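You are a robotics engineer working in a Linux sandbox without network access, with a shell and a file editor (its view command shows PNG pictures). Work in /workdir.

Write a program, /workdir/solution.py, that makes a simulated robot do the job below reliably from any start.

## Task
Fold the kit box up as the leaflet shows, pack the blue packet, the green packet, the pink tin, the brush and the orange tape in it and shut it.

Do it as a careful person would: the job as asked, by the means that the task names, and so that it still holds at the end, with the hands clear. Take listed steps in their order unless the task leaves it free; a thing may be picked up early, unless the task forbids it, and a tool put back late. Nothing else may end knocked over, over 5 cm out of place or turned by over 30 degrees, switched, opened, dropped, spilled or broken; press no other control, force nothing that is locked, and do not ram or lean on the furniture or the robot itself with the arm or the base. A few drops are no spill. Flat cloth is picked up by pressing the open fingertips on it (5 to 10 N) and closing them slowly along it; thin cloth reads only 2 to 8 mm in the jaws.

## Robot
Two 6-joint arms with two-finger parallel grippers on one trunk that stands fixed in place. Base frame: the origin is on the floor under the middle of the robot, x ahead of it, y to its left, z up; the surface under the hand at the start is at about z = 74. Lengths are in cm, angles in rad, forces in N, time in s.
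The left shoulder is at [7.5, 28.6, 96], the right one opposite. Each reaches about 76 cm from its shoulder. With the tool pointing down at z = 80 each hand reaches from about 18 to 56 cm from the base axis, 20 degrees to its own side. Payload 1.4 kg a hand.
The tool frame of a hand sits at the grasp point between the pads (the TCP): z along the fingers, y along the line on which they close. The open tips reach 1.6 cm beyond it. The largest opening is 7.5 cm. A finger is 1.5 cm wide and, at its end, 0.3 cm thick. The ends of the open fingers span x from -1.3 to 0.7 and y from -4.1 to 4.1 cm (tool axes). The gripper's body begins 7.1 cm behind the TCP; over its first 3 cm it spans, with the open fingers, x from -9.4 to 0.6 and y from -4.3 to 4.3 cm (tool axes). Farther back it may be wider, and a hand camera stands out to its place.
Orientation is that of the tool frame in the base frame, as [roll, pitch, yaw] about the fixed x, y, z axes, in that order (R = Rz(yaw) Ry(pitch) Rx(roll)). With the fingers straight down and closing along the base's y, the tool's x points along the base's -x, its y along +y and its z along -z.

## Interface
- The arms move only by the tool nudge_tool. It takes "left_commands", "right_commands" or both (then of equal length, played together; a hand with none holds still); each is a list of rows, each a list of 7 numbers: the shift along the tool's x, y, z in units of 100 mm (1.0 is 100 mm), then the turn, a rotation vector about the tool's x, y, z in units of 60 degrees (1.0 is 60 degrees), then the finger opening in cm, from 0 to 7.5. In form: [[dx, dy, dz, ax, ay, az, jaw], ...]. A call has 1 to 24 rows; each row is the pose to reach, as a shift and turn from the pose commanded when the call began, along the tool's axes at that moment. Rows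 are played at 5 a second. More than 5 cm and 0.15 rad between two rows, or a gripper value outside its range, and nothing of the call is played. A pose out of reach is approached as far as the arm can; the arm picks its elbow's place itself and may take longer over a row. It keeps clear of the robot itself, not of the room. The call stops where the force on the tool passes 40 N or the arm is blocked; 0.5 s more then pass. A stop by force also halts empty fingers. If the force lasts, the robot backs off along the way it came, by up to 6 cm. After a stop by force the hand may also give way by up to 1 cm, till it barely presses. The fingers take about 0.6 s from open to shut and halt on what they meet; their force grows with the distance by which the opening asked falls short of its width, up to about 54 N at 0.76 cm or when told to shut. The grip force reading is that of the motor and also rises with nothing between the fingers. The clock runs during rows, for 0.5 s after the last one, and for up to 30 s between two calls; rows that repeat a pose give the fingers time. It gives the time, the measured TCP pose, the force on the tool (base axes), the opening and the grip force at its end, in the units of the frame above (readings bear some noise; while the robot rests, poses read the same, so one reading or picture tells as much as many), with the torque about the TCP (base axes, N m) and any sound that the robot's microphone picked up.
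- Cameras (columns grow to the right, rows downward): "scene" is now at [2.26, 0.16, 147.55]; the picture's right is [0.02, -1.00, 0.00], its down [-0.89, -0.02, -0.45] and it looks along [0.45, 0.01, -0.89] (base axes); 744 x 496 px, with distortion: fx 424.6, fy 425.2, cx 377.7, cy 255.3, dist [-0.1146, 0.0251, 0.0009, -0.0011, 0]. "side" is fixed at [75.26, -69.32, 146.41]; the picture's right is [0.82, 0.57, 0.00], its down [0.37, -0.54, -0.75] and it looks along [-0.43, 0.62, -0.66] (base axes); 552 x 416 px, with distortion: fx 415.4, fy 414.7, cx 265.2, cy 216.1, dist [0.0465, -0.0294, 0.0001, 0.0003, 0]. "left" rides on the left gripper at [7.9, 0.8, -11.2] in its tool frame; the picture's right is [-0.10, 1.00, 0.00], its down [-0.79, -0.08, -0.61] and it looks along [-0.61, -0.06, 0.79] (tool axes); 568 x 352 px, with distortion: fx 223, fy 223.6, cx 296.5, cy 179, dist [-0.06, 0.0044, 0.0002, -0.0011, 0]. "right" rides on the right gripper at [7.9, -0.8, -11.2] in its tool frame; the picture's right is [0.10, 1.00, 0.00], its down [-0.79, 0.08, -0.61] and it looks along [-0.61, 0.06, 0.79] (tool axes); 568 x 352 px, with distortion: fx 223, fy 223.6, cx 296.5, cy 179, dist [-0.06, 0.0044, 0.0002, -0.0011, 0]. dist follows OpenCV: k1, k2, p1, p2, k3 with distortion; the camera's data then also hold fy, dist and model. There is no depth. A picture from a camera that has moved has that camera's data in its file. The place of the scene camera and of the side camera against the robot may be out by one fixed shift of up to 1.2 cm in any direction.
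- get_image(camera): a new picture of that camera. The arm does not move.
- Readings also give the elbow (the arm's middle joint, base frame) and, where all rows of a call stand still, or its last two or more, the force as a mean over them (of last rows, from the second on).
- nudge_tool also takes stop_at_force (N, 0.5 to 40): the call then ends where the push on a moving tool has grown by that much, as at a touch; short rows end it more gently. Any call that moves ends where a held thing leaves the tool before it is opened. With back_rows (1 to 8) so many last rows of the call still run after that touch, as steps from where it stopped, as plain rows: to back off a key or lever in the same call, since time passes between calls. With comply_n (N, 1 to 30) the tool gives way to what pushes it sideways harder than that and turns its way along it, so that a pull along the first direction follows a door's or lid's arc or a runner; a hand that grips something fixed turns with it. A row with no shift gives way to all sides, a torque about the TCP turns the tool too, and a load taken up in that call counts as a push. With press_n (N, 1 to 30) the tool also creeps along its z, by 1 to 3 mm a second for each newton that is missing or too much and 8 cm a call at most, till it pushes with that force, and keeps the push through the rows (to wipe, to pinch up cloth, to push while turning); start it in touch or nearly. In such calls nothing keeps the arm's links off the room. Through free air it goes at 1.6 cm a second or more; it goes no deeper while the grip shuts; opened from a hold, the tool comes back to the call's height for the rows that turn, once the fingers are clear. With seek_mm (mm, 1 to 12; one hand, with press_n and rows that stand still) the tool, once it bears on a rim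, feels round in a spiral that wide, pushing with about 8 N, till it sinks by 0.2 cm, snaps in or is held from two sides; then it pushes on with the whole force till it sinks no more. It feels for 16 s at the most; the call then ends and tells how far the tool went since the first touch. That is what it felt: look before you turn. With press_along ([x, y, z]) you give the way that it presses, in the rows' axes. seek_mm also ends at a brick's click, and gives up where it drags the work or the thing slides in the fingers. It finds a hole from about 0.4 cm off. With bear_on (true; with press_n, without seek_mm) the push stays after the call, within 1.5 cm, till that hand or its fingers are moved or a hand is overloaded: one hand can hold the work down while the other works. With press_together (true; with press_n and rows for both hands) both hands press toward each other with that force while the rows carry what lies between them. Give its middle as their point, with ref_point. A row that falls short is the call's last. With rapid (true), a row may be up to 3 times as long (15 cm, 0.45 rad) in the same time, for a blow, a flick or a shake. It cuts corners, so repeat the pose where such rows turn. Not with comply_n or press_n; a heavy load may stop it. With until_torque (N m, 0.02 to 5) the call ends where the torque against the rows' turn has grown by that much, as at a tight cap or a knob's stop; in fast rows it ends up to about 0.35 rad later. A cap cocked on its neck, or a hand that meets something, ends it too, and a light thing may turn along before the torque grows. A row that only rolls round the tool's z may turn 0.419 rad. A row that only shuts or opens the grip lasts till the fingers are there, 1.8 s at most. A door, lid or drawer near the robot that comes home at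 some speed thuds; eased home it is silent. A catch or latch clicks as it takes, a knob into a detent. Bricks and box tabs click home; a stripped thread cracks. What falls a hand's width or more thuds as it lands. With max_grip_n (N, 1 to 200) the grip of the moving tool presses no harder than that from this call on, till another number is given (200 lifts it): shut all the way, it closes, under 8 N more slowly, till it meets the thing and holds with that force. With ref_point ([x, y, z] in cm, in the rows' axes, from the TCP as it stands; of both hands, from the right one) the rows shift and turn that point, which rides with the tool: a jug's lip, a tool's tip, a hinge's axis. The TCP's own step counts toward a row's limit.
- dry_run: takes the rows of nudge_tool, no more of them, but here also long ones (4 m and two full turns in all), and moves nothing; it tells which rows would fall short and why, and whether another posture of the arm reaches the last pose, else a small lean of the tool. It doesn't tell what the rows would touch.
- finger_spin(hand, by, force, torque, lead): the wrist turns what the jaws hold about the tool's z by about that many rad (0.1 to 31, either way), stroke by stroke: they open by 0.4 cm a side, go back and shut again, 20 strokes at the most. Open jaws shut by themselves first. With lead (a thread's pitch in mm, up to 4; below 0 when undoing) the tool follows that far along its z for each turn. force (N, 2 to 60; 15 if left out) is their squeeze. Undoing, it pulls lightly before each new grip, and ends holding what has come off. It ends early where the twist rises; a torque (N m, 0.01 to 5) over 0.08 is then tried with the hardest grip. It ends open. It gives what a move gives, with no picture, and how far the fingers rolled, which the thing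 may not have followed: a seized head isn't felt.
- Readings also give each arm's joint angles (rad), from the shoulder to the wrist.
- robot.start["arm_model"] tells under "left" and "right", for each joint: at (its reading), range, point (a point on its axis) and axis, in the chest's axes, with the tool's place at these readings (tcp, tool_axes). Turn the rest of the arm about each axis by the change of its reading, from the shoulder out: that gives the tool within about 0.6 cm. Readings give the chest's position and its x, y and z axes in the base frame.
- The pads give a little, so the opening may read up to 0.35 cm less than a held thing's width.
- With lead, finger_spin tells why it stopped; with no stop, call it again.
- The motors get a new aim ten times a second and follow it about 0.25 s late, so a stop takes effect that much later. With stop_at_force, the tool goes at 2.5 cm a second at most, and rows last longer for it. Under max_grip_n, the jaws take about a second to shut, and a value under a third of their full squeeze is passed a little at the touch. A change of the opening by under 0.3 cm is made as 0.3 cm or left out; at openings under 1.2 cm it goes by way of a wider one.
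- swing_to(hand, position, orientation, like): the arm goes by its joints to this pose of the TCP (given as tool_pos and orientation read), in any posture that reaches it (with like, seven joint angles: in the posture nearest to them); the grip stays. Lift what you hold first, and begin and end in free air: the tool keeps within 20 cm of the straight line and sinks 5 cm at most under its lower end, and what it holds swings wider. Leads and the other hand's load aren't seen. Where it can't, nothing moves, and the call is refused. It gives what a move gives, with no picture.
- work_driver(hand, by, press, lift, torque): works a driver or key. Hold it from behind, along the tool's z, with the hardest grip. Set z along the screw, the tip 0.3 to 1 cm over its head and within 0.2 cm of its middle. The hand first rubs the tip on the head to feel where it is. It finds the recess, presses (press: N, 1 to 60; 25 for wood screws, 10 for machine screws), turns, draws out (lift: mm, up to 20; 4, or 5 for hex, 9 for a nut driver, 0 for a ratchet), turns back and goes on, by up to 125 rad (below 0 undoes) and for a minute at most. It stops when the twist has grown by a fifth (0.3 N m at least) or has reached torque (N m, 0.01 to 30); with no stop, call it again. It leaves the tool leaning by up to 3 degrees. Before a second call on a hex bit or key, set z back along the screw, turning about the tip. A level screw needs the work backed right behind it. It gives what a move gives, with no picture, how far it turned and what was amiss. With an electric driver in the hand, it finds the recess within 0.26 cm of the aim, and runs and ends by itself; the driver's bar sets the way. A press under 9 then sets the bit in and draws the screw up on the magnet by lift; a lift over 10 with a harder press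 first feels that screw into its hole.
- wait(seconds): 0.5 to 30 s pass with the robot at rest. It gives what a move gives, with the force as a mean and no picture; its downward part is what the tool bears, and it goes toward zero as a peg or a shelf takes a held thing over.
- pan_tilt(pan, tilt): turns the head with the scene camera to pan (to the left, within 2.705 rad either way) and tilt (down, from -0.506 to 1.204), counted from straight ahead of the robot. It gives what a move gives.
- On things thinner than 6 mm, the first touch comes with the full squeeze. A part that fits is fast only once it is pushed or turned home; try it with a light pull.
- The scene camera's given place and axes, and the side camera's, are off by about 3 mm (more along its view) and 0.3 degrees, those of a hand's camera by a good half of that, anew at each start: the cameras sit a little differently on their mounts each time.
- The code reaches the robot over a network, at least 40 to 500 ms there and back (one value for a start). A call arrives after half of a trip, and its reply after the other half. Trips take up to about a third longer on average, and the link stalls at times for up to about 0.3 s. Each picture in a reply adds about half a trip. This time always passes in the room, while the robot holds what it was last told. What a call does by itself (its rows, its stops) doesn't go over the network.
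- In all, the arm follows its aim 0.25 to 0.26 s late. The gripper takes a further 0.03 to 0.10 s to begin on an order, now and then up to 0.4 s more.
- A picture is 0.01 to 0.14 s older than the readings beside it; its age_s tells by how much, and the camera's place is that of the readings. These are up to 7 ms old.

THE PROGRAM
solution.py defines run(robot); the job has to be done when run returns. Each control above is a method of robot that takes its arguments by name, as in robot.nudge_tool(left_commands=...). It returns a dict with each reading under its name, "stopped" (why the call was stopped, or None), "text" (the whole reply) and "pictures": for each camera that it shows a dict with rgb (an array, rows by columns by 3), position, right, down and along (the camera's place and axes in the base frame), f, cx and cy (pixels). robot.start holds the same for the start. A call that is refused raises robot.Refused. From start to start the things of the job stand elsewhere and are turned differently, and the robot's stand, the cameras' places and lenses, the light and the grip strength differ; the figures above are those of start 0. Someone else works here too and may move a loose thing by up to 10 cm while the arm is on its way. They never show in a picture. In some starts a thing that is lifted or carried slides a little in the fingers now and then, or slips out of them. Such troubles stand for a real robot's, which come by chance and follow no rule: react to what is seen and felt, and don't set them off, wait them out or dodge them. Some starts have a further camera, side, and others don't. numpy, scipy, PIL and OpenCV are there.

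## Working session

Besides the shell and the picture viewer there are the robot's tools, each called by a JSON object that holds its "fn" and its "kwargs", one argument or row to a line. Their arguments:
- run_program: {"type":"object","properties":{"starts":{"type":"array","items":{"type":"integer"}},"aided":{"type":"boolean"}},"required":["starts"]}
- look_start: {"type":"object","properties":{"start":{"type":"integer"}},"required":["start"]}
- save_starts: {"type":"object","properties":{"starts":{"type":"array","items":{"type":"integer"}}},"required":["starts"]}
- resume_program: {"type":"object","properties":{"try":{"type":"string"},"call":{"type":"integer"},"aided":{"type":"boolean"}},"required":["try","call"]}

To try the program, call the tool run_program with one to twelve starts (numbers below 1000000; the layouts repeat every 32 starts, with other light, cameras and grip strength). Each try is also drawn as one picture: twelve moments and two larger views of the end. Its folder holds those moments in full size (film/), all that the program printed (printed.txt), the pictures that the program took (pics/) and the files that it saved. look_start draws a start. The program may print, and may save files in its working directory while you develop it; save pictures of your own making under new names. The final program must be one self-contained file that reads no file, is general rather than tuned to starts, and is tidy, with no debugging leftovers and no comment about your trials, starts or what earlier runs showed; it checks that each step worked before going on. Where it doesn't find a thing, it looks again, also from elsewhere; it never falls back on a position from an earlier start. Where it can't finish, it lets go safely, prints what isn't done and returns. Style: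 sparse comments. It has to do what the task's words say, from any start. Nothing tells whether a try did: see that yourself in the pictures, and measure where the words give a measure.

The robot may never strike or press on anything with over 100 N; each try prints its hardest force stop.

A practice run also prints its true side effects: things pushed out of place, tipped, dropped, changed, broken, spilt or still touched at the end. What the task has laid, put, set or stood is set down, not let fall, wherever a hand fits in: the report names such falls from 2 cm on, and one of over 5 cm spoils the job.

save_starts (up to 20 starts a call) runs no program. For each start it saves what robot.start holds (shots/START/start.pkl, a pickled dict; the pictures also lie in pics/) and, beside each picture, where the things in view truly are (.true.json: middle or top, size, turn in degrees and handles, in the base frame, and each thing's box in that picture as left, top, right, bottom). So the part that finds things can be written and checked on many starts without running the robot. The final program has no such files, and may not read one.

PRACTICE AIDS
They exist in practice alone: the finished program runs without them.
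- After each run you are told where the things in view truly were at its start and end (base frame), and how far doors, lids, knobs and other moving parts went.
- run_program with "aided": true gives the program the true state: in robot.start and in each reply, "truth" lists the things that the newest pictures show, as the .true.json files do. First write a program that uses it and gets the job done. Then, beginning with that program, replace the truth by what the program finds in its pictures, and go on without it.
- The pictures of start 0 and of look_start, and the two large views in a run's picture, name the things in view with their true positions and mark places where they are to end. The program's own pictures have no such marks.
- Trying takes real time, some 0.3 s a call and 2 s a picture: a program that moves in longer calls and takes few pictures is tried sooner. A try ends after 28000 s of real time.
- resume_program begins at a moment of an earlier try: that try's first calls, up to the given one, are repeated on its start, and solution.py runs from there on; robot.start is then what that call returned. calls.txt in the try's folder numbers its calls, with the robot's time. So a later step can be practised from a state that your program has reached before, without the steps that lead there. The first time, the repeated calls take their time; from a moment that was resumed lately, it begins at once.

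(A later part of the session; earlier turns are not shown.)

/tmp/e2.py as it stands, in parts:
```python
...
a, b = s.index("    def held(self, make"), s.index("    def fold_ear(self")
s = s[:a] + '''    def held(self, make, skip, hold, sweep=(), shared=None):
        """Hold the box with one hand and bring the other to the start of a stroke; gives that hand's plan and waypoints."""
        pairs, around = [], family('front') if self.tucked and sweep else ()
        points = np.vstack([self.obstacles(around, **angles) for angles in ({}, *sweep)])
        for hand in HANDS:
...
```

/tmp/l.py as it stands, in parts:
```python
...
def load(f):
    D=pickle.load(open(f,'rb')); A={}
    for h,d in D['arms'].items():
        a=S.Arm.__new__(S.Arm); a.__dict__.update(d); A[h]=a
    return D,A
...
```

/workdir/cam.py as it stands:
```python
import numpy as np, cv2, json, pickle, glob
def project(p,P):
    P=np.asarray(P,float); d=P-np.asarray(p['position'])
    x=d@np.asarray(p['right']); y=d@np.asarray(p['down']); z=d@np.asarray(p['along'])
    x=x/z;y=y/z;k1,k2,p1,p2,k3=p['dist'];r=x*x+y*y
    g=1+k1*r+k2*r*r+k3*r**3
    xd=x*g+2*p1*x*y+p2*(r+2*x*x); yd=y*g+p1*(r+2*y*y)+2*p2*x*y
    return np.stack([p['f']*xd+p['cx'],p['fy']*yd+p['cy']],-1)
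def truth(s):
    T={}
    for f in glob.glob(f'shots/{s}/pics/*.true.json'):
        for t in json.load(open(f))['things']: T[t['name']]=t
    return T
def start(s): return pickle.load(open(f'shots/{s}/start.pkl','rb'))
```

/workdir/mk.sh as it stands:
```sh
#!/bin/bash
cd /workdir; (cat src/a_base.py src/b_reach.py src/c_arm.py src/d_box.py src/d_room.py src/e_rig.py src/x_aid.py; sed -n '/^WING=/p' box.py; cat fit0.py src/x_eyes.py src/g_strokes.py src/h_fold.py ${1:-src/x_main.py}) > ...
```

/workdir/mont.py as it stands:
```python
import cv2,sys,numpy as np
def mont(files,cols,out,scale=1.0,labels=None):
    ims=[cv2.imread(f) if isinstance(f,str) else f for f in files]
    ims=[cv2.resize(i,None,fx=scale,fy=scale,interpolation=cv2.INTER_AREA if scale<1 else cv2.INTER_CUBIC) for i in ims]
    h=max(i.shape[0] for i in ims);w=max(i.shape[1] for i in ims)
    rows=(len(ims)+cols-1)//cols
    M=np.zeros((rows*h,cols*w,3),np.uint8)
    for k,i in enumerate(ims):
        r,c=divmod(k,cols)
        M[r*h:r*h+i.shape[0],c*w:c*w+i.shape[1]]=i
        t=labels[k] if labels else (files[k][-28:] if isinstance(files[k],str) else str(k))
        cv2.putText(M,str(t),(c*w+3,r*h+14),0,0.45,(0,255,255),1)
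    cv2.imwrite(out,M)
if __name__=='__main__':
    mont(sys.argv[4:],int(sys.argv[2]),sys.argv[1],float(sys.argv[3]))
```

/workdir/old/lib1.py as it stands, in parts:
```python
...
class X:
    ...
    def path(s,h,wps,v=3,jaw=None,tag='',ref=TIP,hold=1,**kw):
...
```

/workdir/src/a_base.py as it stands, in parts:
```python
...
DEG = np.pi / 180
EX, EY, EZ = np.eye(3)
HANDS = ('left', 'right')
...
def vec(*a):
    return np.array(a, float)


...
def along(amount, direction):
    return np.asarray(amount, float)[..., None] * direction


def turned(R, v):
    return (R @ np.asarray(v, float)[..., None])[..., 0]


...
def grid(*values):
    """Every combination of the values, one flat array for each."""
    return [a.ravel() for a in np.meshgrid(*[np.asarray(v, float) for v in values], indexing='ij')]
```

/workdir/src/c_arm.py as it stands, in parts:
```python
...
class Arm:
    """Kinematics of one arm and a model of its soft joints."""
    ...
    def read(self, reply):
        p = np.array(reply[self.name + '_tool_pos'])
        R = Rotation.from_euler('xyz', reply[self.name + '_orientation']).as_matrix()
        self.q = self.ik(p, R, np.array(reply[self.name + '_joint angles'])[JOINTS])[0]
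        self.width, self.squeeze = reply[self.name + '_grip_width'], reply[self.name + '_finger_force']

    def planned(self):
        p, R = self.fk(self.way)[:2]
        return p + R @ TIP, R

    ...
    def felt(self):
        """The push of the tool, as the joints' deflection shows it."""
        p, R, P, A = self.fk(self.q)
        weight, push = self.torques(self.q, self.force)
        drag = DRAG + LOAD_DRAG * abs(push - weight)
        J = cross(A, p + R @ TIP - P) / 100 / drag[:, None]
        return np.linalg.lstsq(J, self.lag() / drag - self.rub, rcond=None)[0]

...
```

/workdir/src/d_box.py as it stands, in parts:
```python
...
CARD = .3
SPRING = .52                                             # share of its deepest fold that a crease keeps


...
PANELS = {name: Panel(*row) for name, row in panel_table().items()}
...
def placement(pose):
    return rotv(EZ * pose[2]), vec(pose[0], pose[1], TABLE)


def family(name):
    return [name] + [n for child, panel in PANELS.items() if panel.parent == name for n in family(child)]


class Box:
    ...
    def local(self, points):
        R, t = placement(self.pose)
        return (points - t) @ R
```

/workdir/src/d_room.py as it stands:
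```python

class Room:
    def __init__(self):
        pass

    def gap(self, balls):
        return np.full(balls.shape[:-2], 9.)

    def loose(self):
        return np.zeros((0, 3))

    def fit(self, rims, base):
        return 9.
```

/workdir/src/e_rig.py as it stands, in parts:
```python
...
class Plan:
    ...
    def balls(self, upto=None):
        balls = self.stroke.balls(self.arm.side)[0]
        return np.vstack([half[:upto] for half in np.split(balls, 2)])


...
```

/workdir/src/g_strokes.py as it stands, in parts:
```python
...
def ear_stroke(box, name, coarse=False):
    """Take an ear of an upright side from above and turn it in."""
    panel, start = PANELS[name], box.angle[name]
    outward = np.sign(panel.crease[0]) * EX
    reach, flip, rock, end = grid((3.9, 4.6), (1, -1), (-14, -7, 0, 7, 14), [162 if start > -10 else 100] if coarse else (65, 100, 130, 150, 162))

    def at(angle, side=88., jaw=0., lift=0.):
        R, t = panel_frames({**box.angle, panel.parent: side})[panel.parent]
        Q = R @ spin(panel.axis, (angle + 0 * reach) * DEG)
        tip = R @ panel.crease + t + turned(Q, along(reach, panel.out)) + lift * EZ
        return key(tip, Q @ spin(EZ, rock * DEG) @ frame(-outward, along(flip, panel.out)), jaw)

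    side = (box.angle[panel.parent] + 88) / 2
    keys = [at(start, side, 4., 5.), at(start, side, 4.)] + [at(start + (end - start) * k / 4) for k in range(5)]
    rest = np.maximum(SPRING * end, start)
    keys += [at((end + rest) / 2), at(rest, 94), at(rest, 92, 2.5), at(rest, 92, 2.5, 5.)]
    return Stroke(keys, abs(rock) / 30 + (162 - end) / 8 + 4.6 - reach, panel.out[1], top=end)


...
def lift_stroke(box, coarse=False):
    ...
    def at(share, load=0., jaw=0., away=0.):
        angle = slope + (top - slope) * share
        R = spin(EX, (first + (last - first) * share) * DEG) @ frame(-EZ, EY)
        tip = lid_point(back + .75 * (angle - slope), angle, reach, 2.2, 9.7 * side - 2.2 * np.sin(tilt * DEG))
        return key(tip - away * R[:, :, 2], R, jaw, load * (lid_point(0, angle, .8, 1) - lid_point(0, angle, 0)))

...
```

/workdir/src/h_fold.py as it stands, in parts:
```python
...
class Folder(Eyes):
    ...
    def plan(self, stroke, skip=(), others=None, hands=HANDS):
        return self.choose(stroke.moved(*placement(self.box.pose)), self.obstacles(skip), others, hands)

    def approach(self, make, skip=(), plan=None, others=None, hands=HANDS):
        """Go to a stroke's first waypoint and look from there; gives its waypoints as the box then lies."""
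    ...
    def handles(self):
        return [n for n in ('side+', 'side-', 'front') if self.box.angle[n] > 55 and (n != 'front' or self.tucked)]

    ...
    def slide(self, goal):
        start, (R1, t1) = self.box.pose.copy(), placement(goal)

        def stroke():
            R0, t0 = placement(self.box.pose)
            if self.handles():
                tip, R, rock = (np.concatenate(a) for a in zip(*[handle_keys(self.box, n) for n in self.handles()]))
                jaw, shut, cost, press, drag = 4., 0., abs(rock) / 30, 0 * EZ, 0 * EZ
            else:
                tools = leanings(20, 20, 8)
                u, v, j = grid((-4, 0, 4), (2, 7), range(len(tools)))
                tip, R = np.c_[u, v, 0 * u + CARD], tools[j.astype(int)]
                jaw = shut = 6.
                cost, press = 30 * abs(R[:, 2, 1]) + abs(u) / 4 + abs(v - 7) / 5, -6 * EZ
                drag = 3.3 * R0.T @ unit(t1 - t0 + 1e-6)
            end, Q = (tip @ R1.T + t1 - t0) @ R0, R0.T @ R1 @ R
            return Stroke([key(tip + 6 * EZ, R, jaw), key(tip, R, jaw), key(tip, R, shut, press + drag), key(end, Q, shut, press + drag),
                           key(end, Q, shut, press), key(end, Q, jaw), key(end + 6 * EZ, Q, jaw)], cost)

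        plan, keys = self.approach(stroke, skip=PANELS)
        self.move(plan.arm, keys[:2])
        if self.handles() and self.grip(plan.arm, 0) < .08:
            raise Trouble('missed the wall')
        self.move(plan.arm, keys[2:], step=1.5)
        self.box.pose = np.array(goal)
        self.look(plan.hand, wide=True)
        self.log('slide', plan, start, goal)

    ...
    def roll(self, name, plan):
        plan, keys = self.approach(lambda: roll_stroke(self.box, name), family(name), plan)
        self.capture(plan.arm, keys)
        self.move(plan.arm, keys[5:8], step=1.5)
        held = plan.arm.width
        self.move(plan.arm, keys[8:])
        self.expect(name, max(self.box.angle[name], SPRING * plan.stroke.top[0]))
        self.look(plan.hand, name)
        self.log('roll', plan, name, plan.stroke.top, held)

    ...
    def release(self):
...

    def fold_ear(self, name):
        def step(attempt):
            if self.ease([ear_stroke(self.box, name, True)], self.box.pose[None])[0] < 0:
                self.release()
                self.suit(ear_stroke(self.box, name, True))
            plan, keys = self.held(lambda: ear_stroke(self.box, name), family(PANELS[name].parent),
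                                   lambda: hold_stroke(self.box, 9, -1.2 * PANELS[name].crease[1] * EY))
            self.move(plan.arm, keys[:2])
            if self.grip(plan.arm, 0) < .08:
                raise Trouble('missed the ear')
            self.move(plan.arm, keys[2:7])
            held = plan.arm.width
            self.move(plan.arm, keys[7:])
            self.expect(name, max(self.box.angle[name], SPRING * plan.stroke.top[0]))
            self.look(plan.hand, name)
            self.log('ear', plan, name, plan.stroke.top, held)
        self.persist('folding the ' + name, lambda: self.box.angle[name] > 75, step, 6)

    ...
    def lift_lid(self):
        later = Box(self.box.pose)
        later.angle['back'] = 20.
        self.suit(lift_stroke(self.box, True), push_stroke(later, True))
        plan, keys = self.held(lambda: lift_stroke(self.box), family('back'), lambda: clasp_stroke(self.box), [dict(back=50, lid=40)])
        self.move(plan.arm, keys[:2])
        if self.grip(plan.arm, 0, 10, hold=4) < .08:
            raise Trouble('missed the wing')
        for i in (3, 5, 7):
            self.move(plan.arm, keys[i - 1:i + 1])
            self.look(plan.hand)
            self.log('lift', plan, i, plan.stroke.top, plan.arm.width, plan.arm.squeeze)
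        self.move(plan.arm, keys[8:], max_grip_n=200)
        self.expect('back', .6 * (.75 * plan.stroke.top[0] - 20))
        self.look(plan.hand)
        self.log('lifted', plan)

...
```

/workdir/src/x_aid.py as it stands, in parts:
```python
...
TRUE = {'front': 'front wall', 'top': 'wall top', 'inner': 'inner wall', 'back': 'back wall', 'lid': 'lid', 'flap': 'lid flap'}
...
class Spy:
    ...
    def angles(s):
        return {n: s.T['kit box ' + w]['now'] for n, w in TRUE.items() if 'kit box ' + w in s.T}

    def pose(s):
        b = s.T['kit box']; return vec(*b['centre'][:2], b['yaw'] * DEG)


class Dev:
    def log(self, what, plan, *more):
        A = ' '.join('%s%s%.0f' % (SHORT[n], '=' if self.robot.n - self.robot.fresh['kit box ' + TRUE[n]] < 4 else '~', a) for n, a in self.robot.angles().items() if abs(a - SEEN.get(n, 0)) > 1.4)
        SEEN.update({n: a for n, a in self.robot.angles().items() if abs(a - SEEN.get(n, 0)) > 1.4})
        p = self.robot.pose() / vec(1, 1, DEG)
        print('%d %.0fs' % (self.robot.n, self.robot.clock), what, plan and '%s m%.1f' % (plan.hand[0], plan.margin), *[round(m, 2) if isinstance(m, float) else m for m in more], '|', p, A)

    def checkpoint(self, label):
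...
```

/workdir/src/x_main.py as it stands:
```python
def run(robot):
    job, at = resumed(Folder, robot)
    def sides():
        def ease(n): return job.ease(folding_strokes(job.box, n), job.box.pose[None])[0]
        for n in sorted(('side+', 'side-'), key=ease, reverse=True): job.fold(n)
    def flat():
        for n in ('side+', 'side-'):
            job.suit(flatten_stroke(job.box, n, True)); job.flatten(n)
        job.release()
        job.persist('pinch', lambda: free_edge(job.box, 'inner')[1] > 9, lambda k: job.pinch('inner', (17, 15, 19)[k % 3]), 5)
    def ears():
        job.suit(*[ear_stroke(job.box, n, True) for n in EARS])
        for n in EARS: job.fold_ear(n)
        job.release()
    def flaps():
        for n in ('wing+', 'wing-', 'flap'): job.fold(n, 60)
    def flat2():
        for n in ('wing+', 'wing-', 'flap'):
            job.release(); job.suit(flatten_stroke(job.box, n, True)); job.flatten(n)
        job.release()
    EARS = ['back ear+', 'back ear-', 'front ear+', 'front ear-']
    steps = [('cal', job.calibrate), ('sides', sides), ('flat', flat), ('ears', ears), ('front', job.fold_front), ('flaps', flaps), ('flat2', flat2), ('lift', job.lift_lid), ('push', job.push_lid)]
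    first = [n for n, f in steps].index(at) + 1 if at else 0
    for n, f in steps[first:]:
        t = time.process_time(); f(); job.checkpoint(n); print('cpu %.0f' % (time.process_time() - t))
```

{"fn": "resume_program", "kwargs": {
  "try": "051_start27",
  "call": 657,
  "aided": true
}}

```text
start 27: the program ran to its end; ended at 1205 s after 102 calls; force stops 0; side effects: none; picture: runs/052_start27/film.png
truly, at the start (base frame, cm): kit box middle [44.3, -5.6, 74.1], turned 5.0 degrees; blue packet middle [36.0, -42.2, 74.9], turned -77.0 degrees; kit box inside top [44.3, -5.4, 74.3], turned 5.0 degrees; green packet middle [52.5, -47.4, 74.9], turned 61.0 degrees; pink tin middle [57.8, -34.0, 74.8], turned 19.0 degrees; brush middle [42.0, 37.0, 74.9], turned -46.0 degrees; orange tape middle [62.8, 32.6, 74.9], turned -150.0 degrees; kit box lid flap middle [41.6, 28.0, 74.1], turned to 0.0 degrees (shut 90.0, open 0.0); kit box left lid wing middle [30.8, 16.7, 74.1], turned to 0.0 degrees (shut 90.0, open 0.0); kit box lid middle [42.5, 17.3, 74.1], turned to 0.0 degrees (shut 90.0, open 0.0); kit box left front ear middle [32.6, -18.3, 74.1], turned to -0.0 degrees (shut 90.0, open 0.0); kit box inner wall middle [45.7, -23.0, 74.1], turned to -0.0 degrees (shut 90.0, open 0.0); kit box right lid wing middle [54.1, 18.6, 74.1], turned to 0.0 degrees (shut 90.0, open 0.0); kit box wall top middle [45.4, -20.1, 74.1], turned to -0.0 degrees (shut 90.0, open 0.0); kit box left back ear middle [30.7, 5.1, 74.1], turned to 0.0 degrees (shut 90.0, open 0.0)
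truly, at the end (base frame, cm): kit box middle [43.1, -8.6, 74.2], turned 6.0 degrees; blue packet middle [36.0, -42.2, 74.9], turned -77.0 degrees; kit box inside top [43.1, -8.4, 74.3], turned 6.0 degrees; green packet middle [52.5, -47.4, 74.9], turned 61.0 degrees; pink tin middle [57.8, -34.0, 74.8], turned 19.0 degrees; brush middle [43.9, 31.9, 74.9], turned -46.0 degrees; orange tape middle [62.8, 32.6, 74.9], turned -150.0 degrees; kit box wall top middle [44.0, -17.4, 79.3], turned to 78.4 degrees (shut 90.0, open 0.0); kit box inner wall middle [44.0, -17.0, 76.9], turned to 100.6 degrees (shut 90.0, open 0.0); kit box front wall middle [44.1, -17.7, 76.7], turned to 89.6 degrees (shut 90.0, open 0.0); kit box left side middle [33.0, -9.7, 76.7], turned to 89.8 degrees (shut 90.0, open 0.0); kit box right side middle [53.2, -7.5, 76.7], turned to 88.8 degrees (shut 90.0, open 0.0); kit box left back ear middle [34.8, -0.3, 76.7], turned to 83.1 degrees (shut 90.0, open 0.0); kit box right back ear middle [49.5, 1.7, 76.8], turned to 75.7 degrees (shut 90.0, open 0.0); kit box back wall middle [41.8, 3.1, 74.2], turned to -0.0 degrees (shut 90.0, open 0.0); kit box lid middle [40.7, 14.0, 76.0], turned to 12.6 degrees (shut 90.0, open 0.0)
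truly, parts that move: kit box lid flap turns from 90 (shut) to 0 (open) degrees: 0 at the start, 0 to 172 on the way, 92.7 at the end; kit box left lid wing turns from 90 (shut) to 0 (open) degrees: 0 at the start, 0 to 172 on the way, 90.9 at the end; kit box lid turns from 90 (shut) to 0 (open) degrees: 0 at the start, -2.5 to 39.3 on the way, 12.6 at the end; kit box left front ear turns from 90 (shut) to 0 (open) degrees: -0 at the start, -0 to 91.1 on the way, 89.6 at the end; kit box inner wall turns from 90 (shut) to 0 (open) degrees: -0 at the start, -0.1 to 111.1 on the way, 100.6 at the end; kit box right lid wing turns from 90 (shut) to 0 (open) degrees: 0 at the start, 0 to 172 on the way, 92.5 at the end; kit box wall top turns from 90 (shut) to 0 (open) degrees: -0 at the start, -0 to 95.1 on the way, 78.4 at the end; kit box left back ear turns from 90 (shut) to 0 (open) degrees: 0 at the start, 0 to 83.8 on the way, 83.1 at the end
resumed /workdir/ck/051_start27_flat2.pkl
675 1151s lift l m4.3 3 [66.] 0.29 12.4 | [43.  -8.4  6. ] fro=90 top=81 inn=100 lid=-2 fla=92 s+=90 fe+=90 be+~74 w+~93 s-=90 fe-~90 be-=83 w-=91
679 1153s lift l m4.3 5 [66.] 0.29 12.9 | [43.  -8.5  6. ] top=85 inn=95 lid=11
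683 1155s lift l m4.3 7 [66.] 0.29 12.3 | [43.  -8.6  7. ] bac=15 lid=39
687 1158s lifted l m4.3 | [43.  -8.6  6. ] top=79 inn=101 bac=-1 lid=9
checkpoint lift call 688
cpu 0
698 1173s push l m0.9 3 [28.3  9.1] [28.6  8.3] | [43.  -8.6  6. ] lid=14
702 1175s push l m0.9 4 [23.7 15.2] [24.1 14.4] | [43.1 -8.6  6. ] 
706 1177s push l m0.9 5 [17.6 18.9] [18.2 18.4] | [43.1 -8.6  6. ] 
710 1179s push l m0.9 6 [10.6 20.3] [11.3 20. ] | [43.1 -8.6  6. ] be+=76
714 1181s push l m0.9 7 [ 4.  18.8] [ 4.3 19.1] | [43.1 -8.6  6. ] 
715 1182s held l m0.9 | [43.1 -8.6  6. ] 
722 1189s push l m0.9 8 [ 3.6 16.1] [ 3.  18.1] | [43.1 -8.6  6. ] 
726 1190s push l m0.9 9 [ 1.2 14.2] [ 0.4 16.4] | [43.1 -8.6  6. ] 
730 1192s push l m0.9 10 [-1.7 11.8] [-2.6 14. ] | [43.1 -8.6  6. ] 
734 1194s push l m0.9 11 [-3.5  8.9] [-4.7 11.3] | [43.1 -8.6  6. ] 
738 1195s push l m0.9 12 [-4.5  7.4] [-5.7  9.6] | [43.1 -8.6  6. ] 
742 1197s push l m0.9 13 [-4.6  4.9] [-6.3  8.1] | [43.1 -8.6  6. ] 
746 1198s push l m0.9 14 [-4.4  2.6] [-6.9  6.7] | [43.1 -8.6  6. ] 
750 1200s push l m0.9 15 [-3.8  0.8] [-7.2  5.6] | [43.1 -8.6  6. ] 
754 1202s push l m0.9 16 [-7.2  5.9] [-7.2  5.6] | [43.1 -8.6  6. ] 
758 1204s push l m0.9 17 [-6.8 11.4] [-7.2 11.6] | [43.1 -8.6  6. ] 
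checkpoint push call 759
cpu 1
```

```bash
cd /workdir; ls runs/052_start27/pics | grep png | tr '\n' ' '; P=runs/052_start27/pics; S=($(ls $P/*_side.png)); python3 mont.py v/m.png 3 0.95 ${S[@]:2:9}
```

```text
722_scene.png 723_right.png 724_side.png 729_scene.png 730_left.png 731_side.png 735_scene.png 736_left.png 737_side.png 739_scene.png 740_left.png 741_side.png 743_scene.png 744_left.png 745_side.png 747_scene.png 748_left.png 749_side.png 753_scene.png 754_left.png 755_side.png 758_scene.png 759_right.png 760_side.png 762_scene.png 763_right.png 764_side.png 766_scene.png 767_right.png 768_side.png 770_scene.png 771_right.png 772_side.png 774_scene.png 775_right.png 776_side.png 782_scene.png 783_right.png 784_side.png 786_scene.png 787_right.png 788_side.png 790_scene.png 791_right.png 792_side.png 794_scene.png 795_right.png 796_side.png 798_scene.png 799_right.png 800_side.png 802_scene.png 803_right.png 804_side.png 806_scene.png 807_right.png 808_side.png 810_scene.png 811_right.png 812_side.png 814_scene.png 815_right.png 816_side.png 818_scene.png 819_right.png 820_side.png 
```

View /workdir/v/m.png

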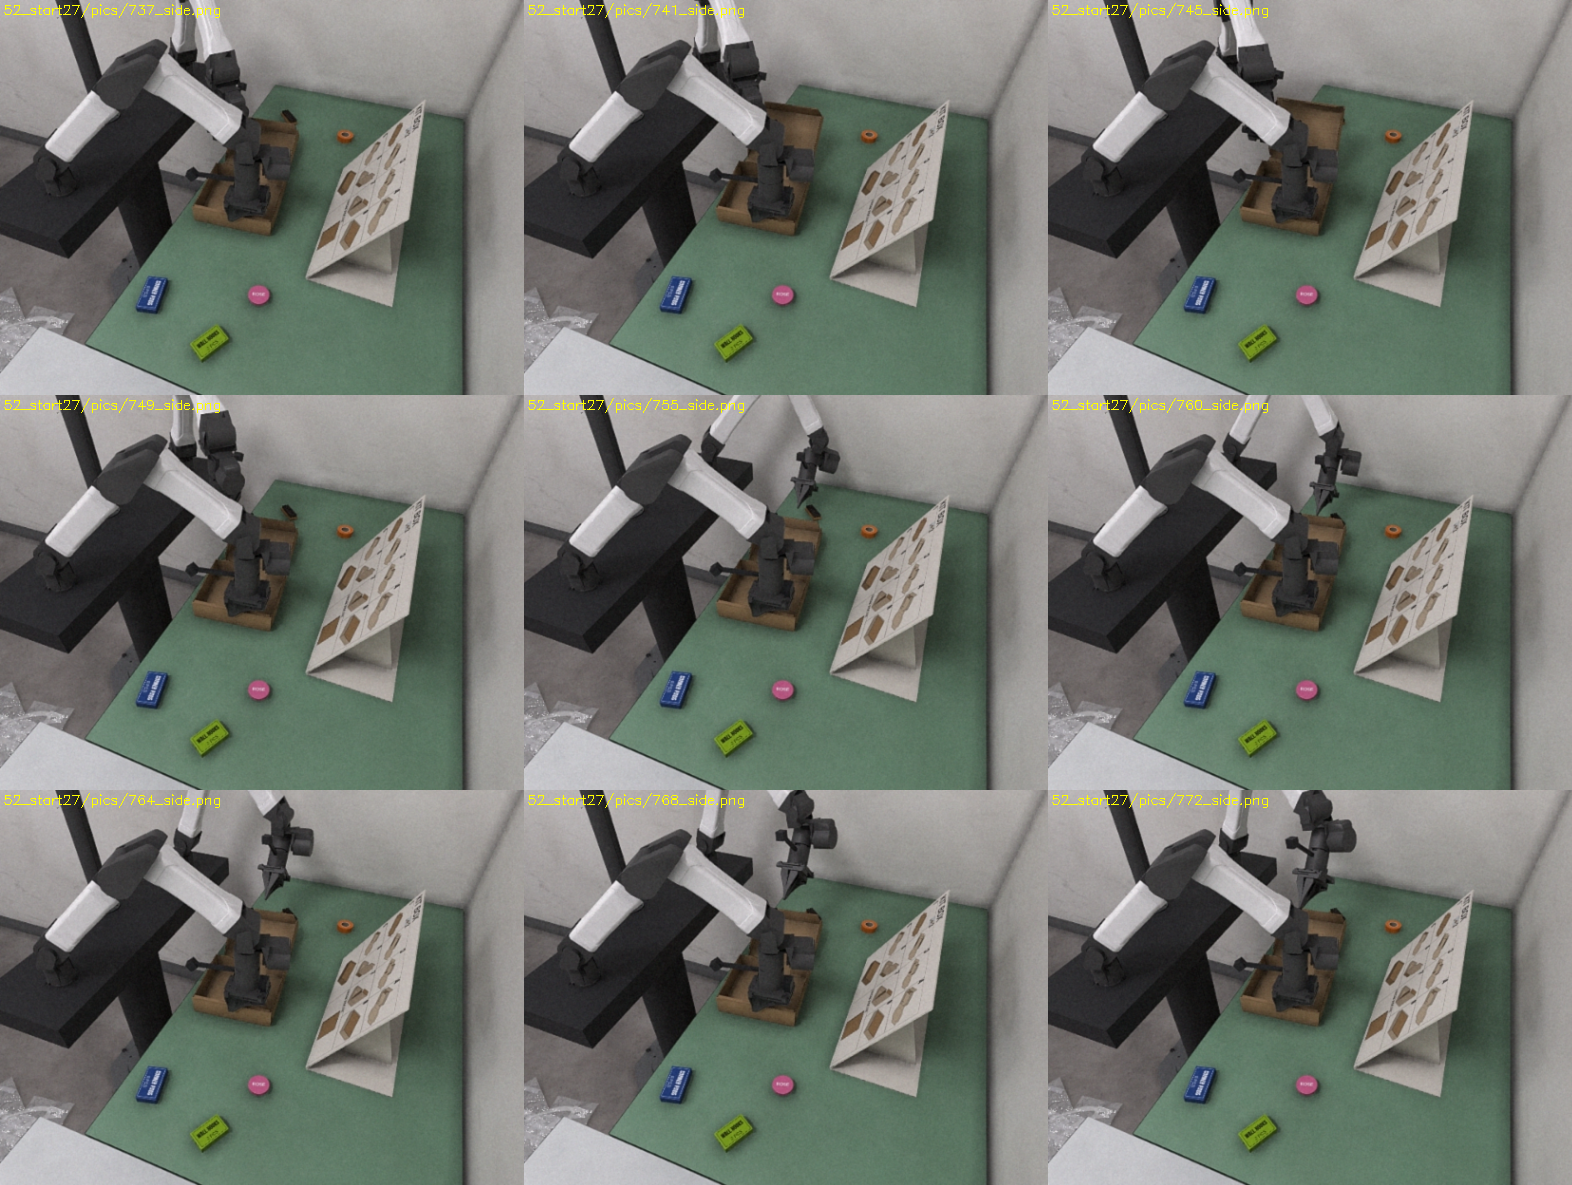

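```bash
cd /workdir; cat > /tmp/e5.py <<'EOF'
from sys import path; path.append('/tmp'); from sub import *
sub(G, "grid((3.9, 4.6), (1, -1), (-14, -7, 0, 7, 14), [162 if start > -10 else 100] if coarse else (65, 100, 130, 150, 162))",
       "grid((3.9, 4.5), (1, -1), (-14, -7, 0, 7, 14), [162 if start > -10 else 100] if coarse else (65, 100, 130, 150, 162, 170))")
sub(G, "turned(Q, along(reach, panel.out)) + lift * EZ", "turned(Q, along(reach, panel.out)) + (lift + .5) * EZ")
sub(G, "rest = np.maximum(SPRING * end, start)", "rest = np.maximum(sprung(end), start)")
sub(G, "(162 - end) / 8 + 4.6 - reach", "(170 - end) / 8 + 4.5 - reach")
sub(D, """SPRING = .52                                             # share of its deepest fold that a crease keeps
""", '''

def sprung(angle):
    """Where a crease comes to rest after it was folded so far."""
    return .6 * (angle - 20)
''')
s = open(H).read().replace("SPRING * plan.stroke.top[0]", "sprung(plan.stroke.top[0])").replace(".6 * (.75 * plan.stroke.top[0] - 20)", "sprung(.75 * plan.stroke.top[0])")
s = s.replace("def fold_ear(self, name):", "def fold_ear(self, name, enough=79):").replace("self.box.angle[name] > 75, step, 6", "self.box.angle[name] > enough, step, 6")
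s = s.replace("plan, keys = self.approach(stroke, skip=PANELS)", "plan, keys = self.approach(stroke, skip=['side+', 'side-', 'front ear+', 'front ear-'] + family('front') if self.handles() else PANELS)")
s = s.replace("""        later = Box(self.box.pose)
        later.angle['back']""", """        for name in ('back ear+', 'back ear-'):
            self.fold_ear(name)
        self.release()
        later = Box(self.box.pose)
        later.angle['back']""")
open(H, 'w').write(s)
sub(M, "        t = time.process_time(); f(); job.checkpoint(n)", "        if n == 'push' and job.box.angle['back'] + job.box.angle['lid'] < 12: break\n        t = time.process_time(); f(); job.checkpoint(n)")
EOF
python3 /tmp/e5.py; ./mk.sh; python3 mock.py 27 2>&1 | grep -v "push\|pinch\|flat\|cpu\|check" | tail -26
```

```text
39 93s roll l m1.3 side- [151.] 0.22 | [40.3 -2.6  5. ] s-=79
68 154s roll l m0.1 side+ [145.] 0.22 | [40.3 -2.6  5. ] s+=75
104 248s slide r m6.0 [40.3 -2.6  0.1] [38.3 -8.6  0.2] | [38.3 -8.6 13. ] 
113 280s ear l m1.7 back ear+ [150.] 0.22 | [38.3 -8.6 13. ] be+=78
122 304s slide r m4.8 [38.3 -8.6  0.2] [36.3 -2.6  0.1] | [36.3 -2.6  5. ] 
130 332s ear l m1.0 back ear+ [170.] 0.22 | [36.3 -2.6  5. ] be+=90
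138 350s slide l m6.1 [36.3 -2.6  0.1] [40.3 -2.6  0.4] | [40.3 -2.6 21. ] 
148 381s ear l m1.7 back ear- [100.] 0.22 | [40.3 -2.6 21. ] be-=48
160 415s ear l m4.4 back ear- [170.] 0.22 | [40.3 -2.6 21. ] be-=90
168 435s slide r m5.1 [40.3 -2.6  0.4] [36.3 -2.6  0.1] | [36.3 -2.6  5. ] 
179 470s ear r m2.5 front ear+ [170.] 0.22 | [36.3 -2.6  5. ] fe+=90
187 490s slide r m5.2 [36.3 -2.6  0.1] [36.3 -5.6  0.4] | [36.3 -5.6 21. ] 
196 521s ear r m2.0 front ear- [170.] 0.22 | [36.3 -5.6 21. ] fe-=90
210 551s raise r m3.2 | [36.3 -5.6 21. ] fro=47 top=8 inn=8
219 567s tuck r m4.2 -0.56 [-0.5 -9.4  0.8] 0.22 0.0 | [36.3 -5.6 21. ] 
222 571s tucked r m4.2 True | [36.3 -5.6 21. ] fro=90 top=90 inn=90
248 621s roll l m1.4 wing+ [151.] 0.22 | [36.3 -5.6 21. ] w+=79
253 638s slide r m5.3 [36.3 -5.6  0.4] [44.3 -2.6  0.2] | [44.3 -2.6 13. ] 
275 684s roll l m0.8 wing- [130.] 0.22 | [44.3 -2.6 13. ] w-=66
289 715s roll l m0.9 flap [151.] 0.22 | [44.3 -2.6 13. ] fla=79
330 817s lift l m2.0 3 [66.] 0.22 0.2 | [44.3 -2.6 13. ] 
331 819s lift l m2.0 5 [66.] 0.22 0.2 | [44.3 -2.6 13. ] 
332 820s lift l m2.0 7 [66.] 0.22 0.2 | [44.3 -2.6 13. ] 
333 823s lifted l m2.0 | [44.3 -2.6 13. ] bac=18
343 843s held l m1.3 | [44.3 -2.6 13. ] 
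calls 357 time 861
```

{"fn": "resume_program", "kwargs": {
  "try": "051_start27",
  "call": 657,
  "aided": true
}}

```text
start 27: the program ran to its end; ended at 1206 s after 60 calls; force stops 0; side effects: wj kit front is still touched; wj kit inner is still touched; picture: runs/053_start27/film.png
truly, at the start (base frame, cm): kit box middle [44.3, -5.6, 74.1], turned 5.0 degrees; blue packet middle [36.0, -42.2, 74.9], turned -77.0 degrees; kit box inside top [44.3, -5.4, 74.3], turned 5.0 degrees; green packet middle [52.5, -47.4, 74.9], turned 61.0 degrees; pink tin middle [57.8, -34.0, 74.8], turned 19.0 degrees; brush middle [42.0, 37.0, 74.9], turned -46.0 degrees; orange tape middle [62.8, 32.6, 74.9], turned -150.0 degrees; kit box lid flap middle [41.6, 28.0, 74.1], turned to 0.0 degrees (shut 90.0, open 0.0); kit box left lid wing middle [30.8, 16.7, 74.1], turned to 0.0 degrees (shut 90.0, open 0.0); kit box lid middle [42.5, 17.3, 74.1], turned to 0.0 degrees (shut 90.0, open 0.0); kit box left front ear middle [32.6, -18.3, 74.1], turned to -0.0 degrees (shut 90.0, open 0.0); kit box inner wall middle [45.7, -23.0, 74.1], turned to -0.0 degrees (shut 90.0, open 0.0); kit box right lid wing middle [54.1, 18.6, 74.1], turned to 0.0 degrees (shut 90.0, open 0.0); kit box wall top middle [45.4, -20.1, 74.1], turned to -0.0 degrees (shut 90.0, open 0.0); kit box left back ear middle [30.7, 5.1, 74.1], turned to 0.0 degrees (shut 90.0, open 0.0)
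truly, at the end (base frame, cm): kit box middle [38.1, -2.8, 74.1], turned 8.0 degrees; blue packet middle [36.0, -42.2, 74.9], turned -77.0 degrees; kit box inside top [38.1, -2.6, 74.3], turned 8.0 degrees; green packet middle [52.5, -47.4, 74.9], turned 61.0 degrees; pink tin middle [57.8, -34.0, 74.8], turned 19.0 degrees; brush middle [42.0, 37.0, 74.9], turned -46.0 degrees; orange tape middle [62.8, 32.6, 74.9], turned -150.0 degrees; kit box wall top middle [39.3, -11.5, 79.3], turned to 78.7 degrees (shut 90.0, open 0.0); kit box inner wall middle [39.2, -11.2, 76.9], turned to 101.7 degrees (shut 90.0, open 0.0); kit box front wall middle [39.3, -11.8, 76.7], turned to 90.3 degrees (shut 90.0, open 0.0); kit box left lid wing middle [25.4, 18.4, 78.7], turned to 90.9 degrees (shut 90.0, open 0.0); kit box left side middle [28.0, -4.1, 76.7], turned to 89.5 degrees (shut 90.0, open 0.0); kit box right side middle [48.1, -1.4, 76.7], turned to 89.9 degrees (shut 90.0, open 0.0); kit box lid middle [35.0, 19.7, 76.7], turned to -1.9 degrees (shut 90.0, open 0.0); kit box lid flap middle [33.9, 27.7, 80.3], turned to 92.4 degrees (shut 90.0, open 0.0); kit box left back ear middle [29.6, 5.3, 76.7], turned to 84.0 degrees (shut 90.0, open 0.0)
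truly, parts that move: kit box lid flap turns from 90 (shut) to 0 (open) degrees: 0 at the start, 0 to 92.5 on the way, 92.4 at the end; kit box left lid wing turns from 90 (shut) to 0 (open) degrees: 0 at the start, 0 to 92.2 on the way, 90.9 at the end; kit box lid turns from 90 (shut) to 0 (open) degrees: 0 at the start, -1.9 to 6.7 on the way, -1.9 at the end; kit box left front ear turns from 90 (shut) to 0 (open) degrees: -0 at the start, -0 to 89.6 on the way, 89.6 at the end; kit box inner wall turns from 90 (shut) to 0 (open) degrees: -0 at the start, -0 to 102 on the way, 101.7 at the end; kit box right lid wing turns from 90 (shut) to 0 (open) degrees: 0 at the start, 0 to 92.6 on the way, 92.6 at the end; kit box wall top turns from 90 (shut) to 0 (open) degrees: -0 at the start, -0 to 80.4 on the way, 78.7 at the end; kit box left back ear turns from 90 (shut) to 0 (open) degrees: 0 at the start, 0 to 86.9 on the way, 84 at the end
resumed /workdir/ck/051_start27_flat2.pkl
668 1141s slide r m6.5 [43.  -8.1  0.1] [37.  -2.1  0.1] | [37.1 -2.4  6. ] fro=90 top=79 inn=100 fla~92 s+=90 fe+=90 be+~74 w+~93 s-=90 fe-=90 be-=83 w-~92
685 1168s ear l m0.9 back ear+ [170.] 0.36 | [37.8 -2.3  9. ] s+=92 be+=83
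704 1196s lift l m1.9 3 [66.] 0.29 10.9 | [38.1 -2.8  8. ] w-=91
708 1198s lift l m1.9 5 [66.] 0.29 10.6 | [38.1 -2.7  8. ] top=80 lid=6 s+=90
712 1200s lift l m1.9 7 [66.] 0.29 11.0 | [38.1 -2.8  8. ] be-=87
716 1204s lifted l m1.9 | [38.1 -2.8  8. ] top=79 inn=102 lid=-2 be-=84
checkpoint lift call 717
cpu 2
```

```bash
cd /workdir; cat > /tmp/l2.py <<'EOF'
import sys,os,pickle,glob; sys.path.insert(0,'/workdir'); os.chdir('/workdir')
import mock; S=mock.S; globals().update({k:v for k,v in S.__dict__.items() if not k.startswith('__')})
for f in sys.argv[1:]:
    D=pickle.load(open(f,'rb')); b=Box(D['pose']); T=D['T']; Rb=placement(b.pose)[0]
    out=[f[-8:-4],'boxz',T['kit box']['centre'][2],'lid',b.local(vec(*T['kit box lid']['centre'])),T['kit box lid']['now']]
    for h in HANDS:
        a=Arm.__new__(Arm); a.__dict__.update(D['arms'][h]); out+=[h[0],b.local(a.pose()[0]),b.local(a.planned()[0]),Rb.T@a.felt()]
    print(*out)
EOF
python3 /tmp/l2.py runs/053_start27/look07*.pkl
```

```text
0704 boxz 74.3 lid [ 0.1 22.7  3. ] 0.9 l [-9.8 23.4  5.4] [-9.8 23.   5.3] [-0.3 -0.1  3.5] r [-0.2 -8.4  2.7] [-0.1 -8.3  2.9] [  0.2  -1.9 -10.8]
0708 boxz 74.4 lid [ 0.1 20.6  8.2] 6.5 l [-9.7 20.  10.6] [-9.8 19.5 10.4] [-0.8 -2.2  5.4] r [-0.2 -8.6  2.7] [-0.1 -8.4  2.9] [  0.1  -1.9 -10.9]
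0712 boxz 74.4 lid [ 0.  16.8 12.1] 5.3 l [-9.6 15.  14.1] [-9.8 14.4 13.6] [-0.6 -3.7  3.7] r [-0.1 -8.5  2.7] [-0.1 -8.3  2.9] [  0.1  -1.9 -10.5]
0716 boxz 74.1 lid [ 0.1 22.7  2.7] -1.9 l [-9.6 20.9 14.1] [-9.8 20.7 14. ] [ 0.1 -1.5  2. ] r [-0.1 -8.4  2.7] [-0.1 -8.3  2.9] [  0.2  -2.  -10.9]
```

```bash
cd /workdir; cat > /tmp/e6.py <<'EOF'
from sys import path; path.append('/tmp'); from sub import *
sub('/workdir/src/x_aid.py', """        return {n: s.T['kit box ' + w]['now'] for n, w in TRUE.items() if 'kit box ' + w in s.T}
""", """        A = {n: s.T['kit box ' + w]['now'] for n, w in TRUE.items() if 'kit box ' + w in s.T}
        if 'lid' in A and 'centre' in s.T['kit box lid'] and s.fresh['kit box lid'] >= s.fresh.get('kit box back wall', -1) and s.T['kit box lid']['centre'][2] > 75:
            p = Box(s.pose()).local(vec(*s.T['kit box lid']['centre'])); l = A['lid'] * DEG
            A['back'] = (np.arctan2(p[2] - .15, p[1] - 9.15) - np.arctan2(8.68 * np.sin(l), 5.05 + 8.68 * np.cos(l))) / DEG
        return A
""")
sub('/workdir/src/x_aid.py', "self.robot.fresh['kit box ' + TRUE[n]]", "self.robot.fresh.get('kit box ' + TRUE[n], 0)")
sub(G, "back + .75 * (angle - slope)", "back + .9 * (angle - slope)")
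sub(H, "sprung(.75 * plan.stroke.top[0]))", "sprung(.9 * plan.stroke.top[0]) - 6)")
sub(M, "        if n == 'push' and job.box.angle['back'] + job.box.angle['lid'] < 12: break\n", "        if n == 'push': job.box.angle.update(job.robot.angles()); print(job.box.angle)\n")
EOF
python3 /tmp/e6.py; ./mk.sh; python3 mock.py 27 2>&1 | tail -3
```

```text
checkpoint push call 357
cpu 0
calls 357 time 861
```

{"fn": "resume_program", "kwargs": {
  "try": "053_start27",
  "call": 717,
  "aided": true
}}

```text
start 27: the program crashed; ended at 1215 s after 6 calls; force stops 1, the hardest at 40 N; side effects: wj kit front is still touched; wj kit inner is still touched; picture: runs/054_start27/film.png
truly, at the start (base frame, cm): kit box middle [44.3, -5.6, 74.1], turned 5.0 degrees; blue packet middle [36.0, -42.2, 74.9], turned -77.0 degrees; kit box inside top [44.3, -5.4, 74.3], turned 5.0 degrees; green packet middle [52.5, -47.4, 74.9], turned 61.0 degrees; pink tin middle [57.8, -34.0, 74.8], turned 19.0 degrees; brush middle [42.0, 37.0, 74.9], turned -46.0 degrees; orange tape middle [62.8, 32.6, 74.9], turned -150.0 degrees; kit box lid flap middle [41.6, 28.0, 74.1], turned to 0.0 degrees (shut 90.0, open 0.0); kit box left lid wing middle [30.8, 16.7, 74.1], turned to 0.0 degrees (shut 90.0, open 0.0); kit box lid middle [42.5, 17.3, 74.1], turned to 0.0 degrees (shut 90.0, open 0.0); kit box left front ear middle [32.6, -18.3, 74.1], turned to -0.0 degrees (shut 90.0, open 0.0); kit box inner wall middle [45.7, -23.0, 74.1], turned to -0.0 degrees (shut 90.0, open 0.0); kit box right lid wing middle [54.1, 18.6, 74.1], turned to 0.0 degrees (shut 90.0, open 0.0); kit box wall top middle [45.4, -20.1, 74.1], turned to -0.0 degrees (shut 90.0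, open 0.0); kit box left back ear middle [30.7, 5.1, 74.1], turned to 0.0 degrees (shut 90.0, open 0.0)
truly, at the end (base frame, cm): kit box middle [38.1, -2.8, 74.2], turned 8.0 degrees; blue packet middle [36.0, -42.2, 74.9], turned -77.0 degrees; kit box inside top [38.1, -2.6, 74.3], turned 8.0 degrees; green packet middle [52.5, -47.4, 74.9], turned 61.0 degrees; pink tin middle [57.8, -34.0, 74.8], turned 19.0 degrees; brush middle [42.0, 37.0, 74.9], turned -46.0 degrees; orange tape middle [62.8, 32.6, 74.9], turned -150.0 degrees; kit box wall top middle [39.3, -11.5, 79.3], turned to 78.7 degrees (shut 90.0, open 0.0); kit box inner wall middle [39.2, -11.2, 76.9], turned to 101.7 degrees (shut 90.0, open 0.0); kit box front wall middle [39.3, -11.8, 76.7], turned to 90.5 degrees (shut 90.0, open 0.0); kit box lid flap middle [33.9, 27.7, 80.3], turned to 92.4 degrees (shut 90.0, open 0.0); kit box lid middle [35.0, 19.7, 76.7], turned to -1.9 degrees (shut 90.0, open 0.0); kit box left side middle [28.0, -4.2, 76.7], turned to 89.5 degrees (shut 90.0, open 0.0); kit box right side middle [48.2, -1.4, 76.7], turned to 89.9 degrees (shut 90.0, open 0.0); kit box right lid wing middle [44.6, 21.0, 78.7], turned to 92.5 degrees (shut 90.0, open 0.0); kit box left lid wing middle [25.5, 18.4, 78.7], turned to 90.9 degrees (shut 90.0, open 0.0)
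truly, parts that move: kit box lid flap turns from 90 (shut) to 0 (open) degrees: 0 at the start, 0 to 92.5 on the way, 92.4 at the end; kit box left lid wing turns from 90 (shut) to 0 (open) degrees: 0 at the start, 0 to 92.2 on the way, 90.9 at the end; kit box lid turns from 90 (shut) to 0 (open) degrees: 0 at the start, -1.9 to 6.7 on the way, -1.9 at the end; kit box left front ear turns from 90 (shut) to 0 (open) degrees: -0 at the start, -0 to 90 on the way, 90 at the end; kit box inner wall turns from 90 (shut) to 0 (open) degrees: -0 at the start, -0 to 102 on the way, 101.7 at the end; kit box right lid wing turns from 90 (shut) to 0 (open) degrees: 0 at the start, 0 to 92.5 on the way, 92.5 at the end; kit box wall top turns from 90 (shut) to 0 (open) degrees: -0 at the start, -0 to 80.4 on the way, 78.7 at the end; kit box left back ear turns from 90 (shut) to 0 (open) degrees: 0 at the start, 0 to 83.1 on the way, 83 at the end
resumed /workdir/ck/053_start27_lift.pkl
{'base': 0.0, 'front': 90.3, 'top': 78.7, 'inner': 101.7, 'back': np.float64(11.84955896478374), 'lid': -1.9, 'flap': 92.4, 'side+': 89.9, 'front ear+': 89.8, 'back ear+': 82.7, 'wing+': 92.6, 'side-': 89.5, 'front ear-': 89.8, 'back ear-': 84.0, 'wing-': 90.9}
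    723 stops so far: 1, the hardest at 40 N / stopped in row 9 (left hand): the force on the tool passed its limit at 40 N (the readings are from after the stop); the commanded pose is now the measured one
Traceback (most recent call last):
  File "solution.py", line 1421, in run
    t = time.process_time(); f(); job.checkpoint(n); print('cpu %.0f' % (time.process_time() - t))
                             ~^^
  File "solution.py", line 1384, in push_lid
    self.move(plan.arm, keys[:3])
    ~~~~~~~~~^^^^^^^^^^^^^^^^^^^^
  File "solution.py", line 516, in move
    self.play(arm, arm.commands(track), jaws, **options)
    ~~~~~~~~~^^^^^^^^^^^^^^^^^^^^^^^^^^^^^^^^^^^^^^^^^^^
  File "solution.py", line 501, in play
    raise Trouble(f"the {arm.name} arm stopped: {reply['stopped'] or 'out of reach'}")
<run_path>.Trouble: the left arm stopped: stopped in row 9 (left hand): the force on the tool passed its limit at 40 N (the readings are from after the stop); the commanded pose is now the measured one
```

```bash
cd /workdir; python3 /tmp/l2.py runs/054_start27/look07*.pkl; tail -4 runs/054_start27/calls.txt | cut -c1-300; ls runs/054_start27/film; python3 - <<'EOF'
import cv2
im=cv2.imread('/workdir/runs/054_start27/film.png'); cv2.imwrite('/workdir/v/m.png',im[600:])
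EOF
```

```text
0722 boxz 74.1 lid [ 0.1 22.7  2.7] -1.9 l [ 0.2 36.2  7.8] [-0.  36.   8.2] [-0.2 -0.7 -0.1] r [-0.1 -8.4  2.7] [-0.1 -8.3  2.9] [  0.2  -2.1 -10.5]
720 1212.7 s get_image
721 1212.9 s get_image
722 1213.0 s get_image
723 1215.4 s nudge_tool
00_1127s.png
01_1127s.png
02_1190s.png
03_1190s.png
04_1190s.png
05_1190s.png
06_1213s.png
07_1213s.png
08_1213s.png
09_1213s.png
10_1215s.png
11_1215s.png
```

View /workdir/v/m.png

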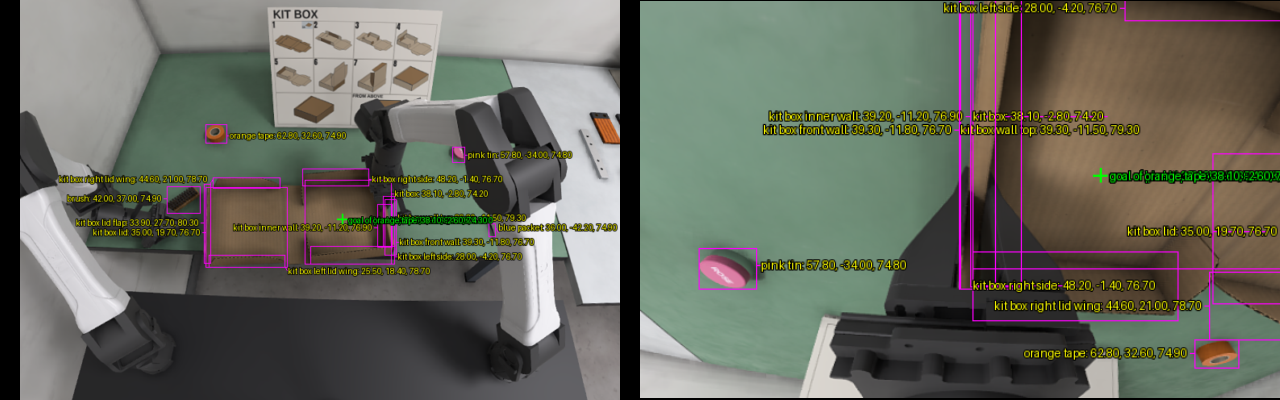

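```bash
cd /workdir; ls runs/054_start27/pics | grep png; python3 mont.py v/m.png 2 1.1 runs/054_start27/pics/*_side.png runs/054_start27/pics/*_scene.png runs/054_start27/pics/*left.png runs/054_start27/film/11*.png; python3 - <<'EOF'
import sys,os,pickle,glob; sys.path.insert(0,'/workdir'); os.chdir('/workdir')
import mock; S=mock.S; globals().update({k:v for k,v in S.__dict__.items() if not k.startswith('__')})
D=pickle.load(open('runs/054_start27/look0722.pkl','rb')); a=Arm.__new__(Arm); a.__dict__.update(D['arms']['left'])
print(a.q/DEG, a.pose()[0], a.balls()[0][[0,3,-4,-3,-2,-1]])
EOF
```

```text
785_scene.png
786_left.png
787_side.png
[-37.3  41.3 111.8  58.2  50.4  43.4] [33.2 33.1 81.8] [[ 31.2  46.   87.5]
 [ 30.7  49.5  90.5]
 [ 34.1  52.1  87.9]
 [ 33.7  51.8  96.8]
 [ 30.5  49.3 101.7]
 [ 27.4  46.8 106.5]]
```

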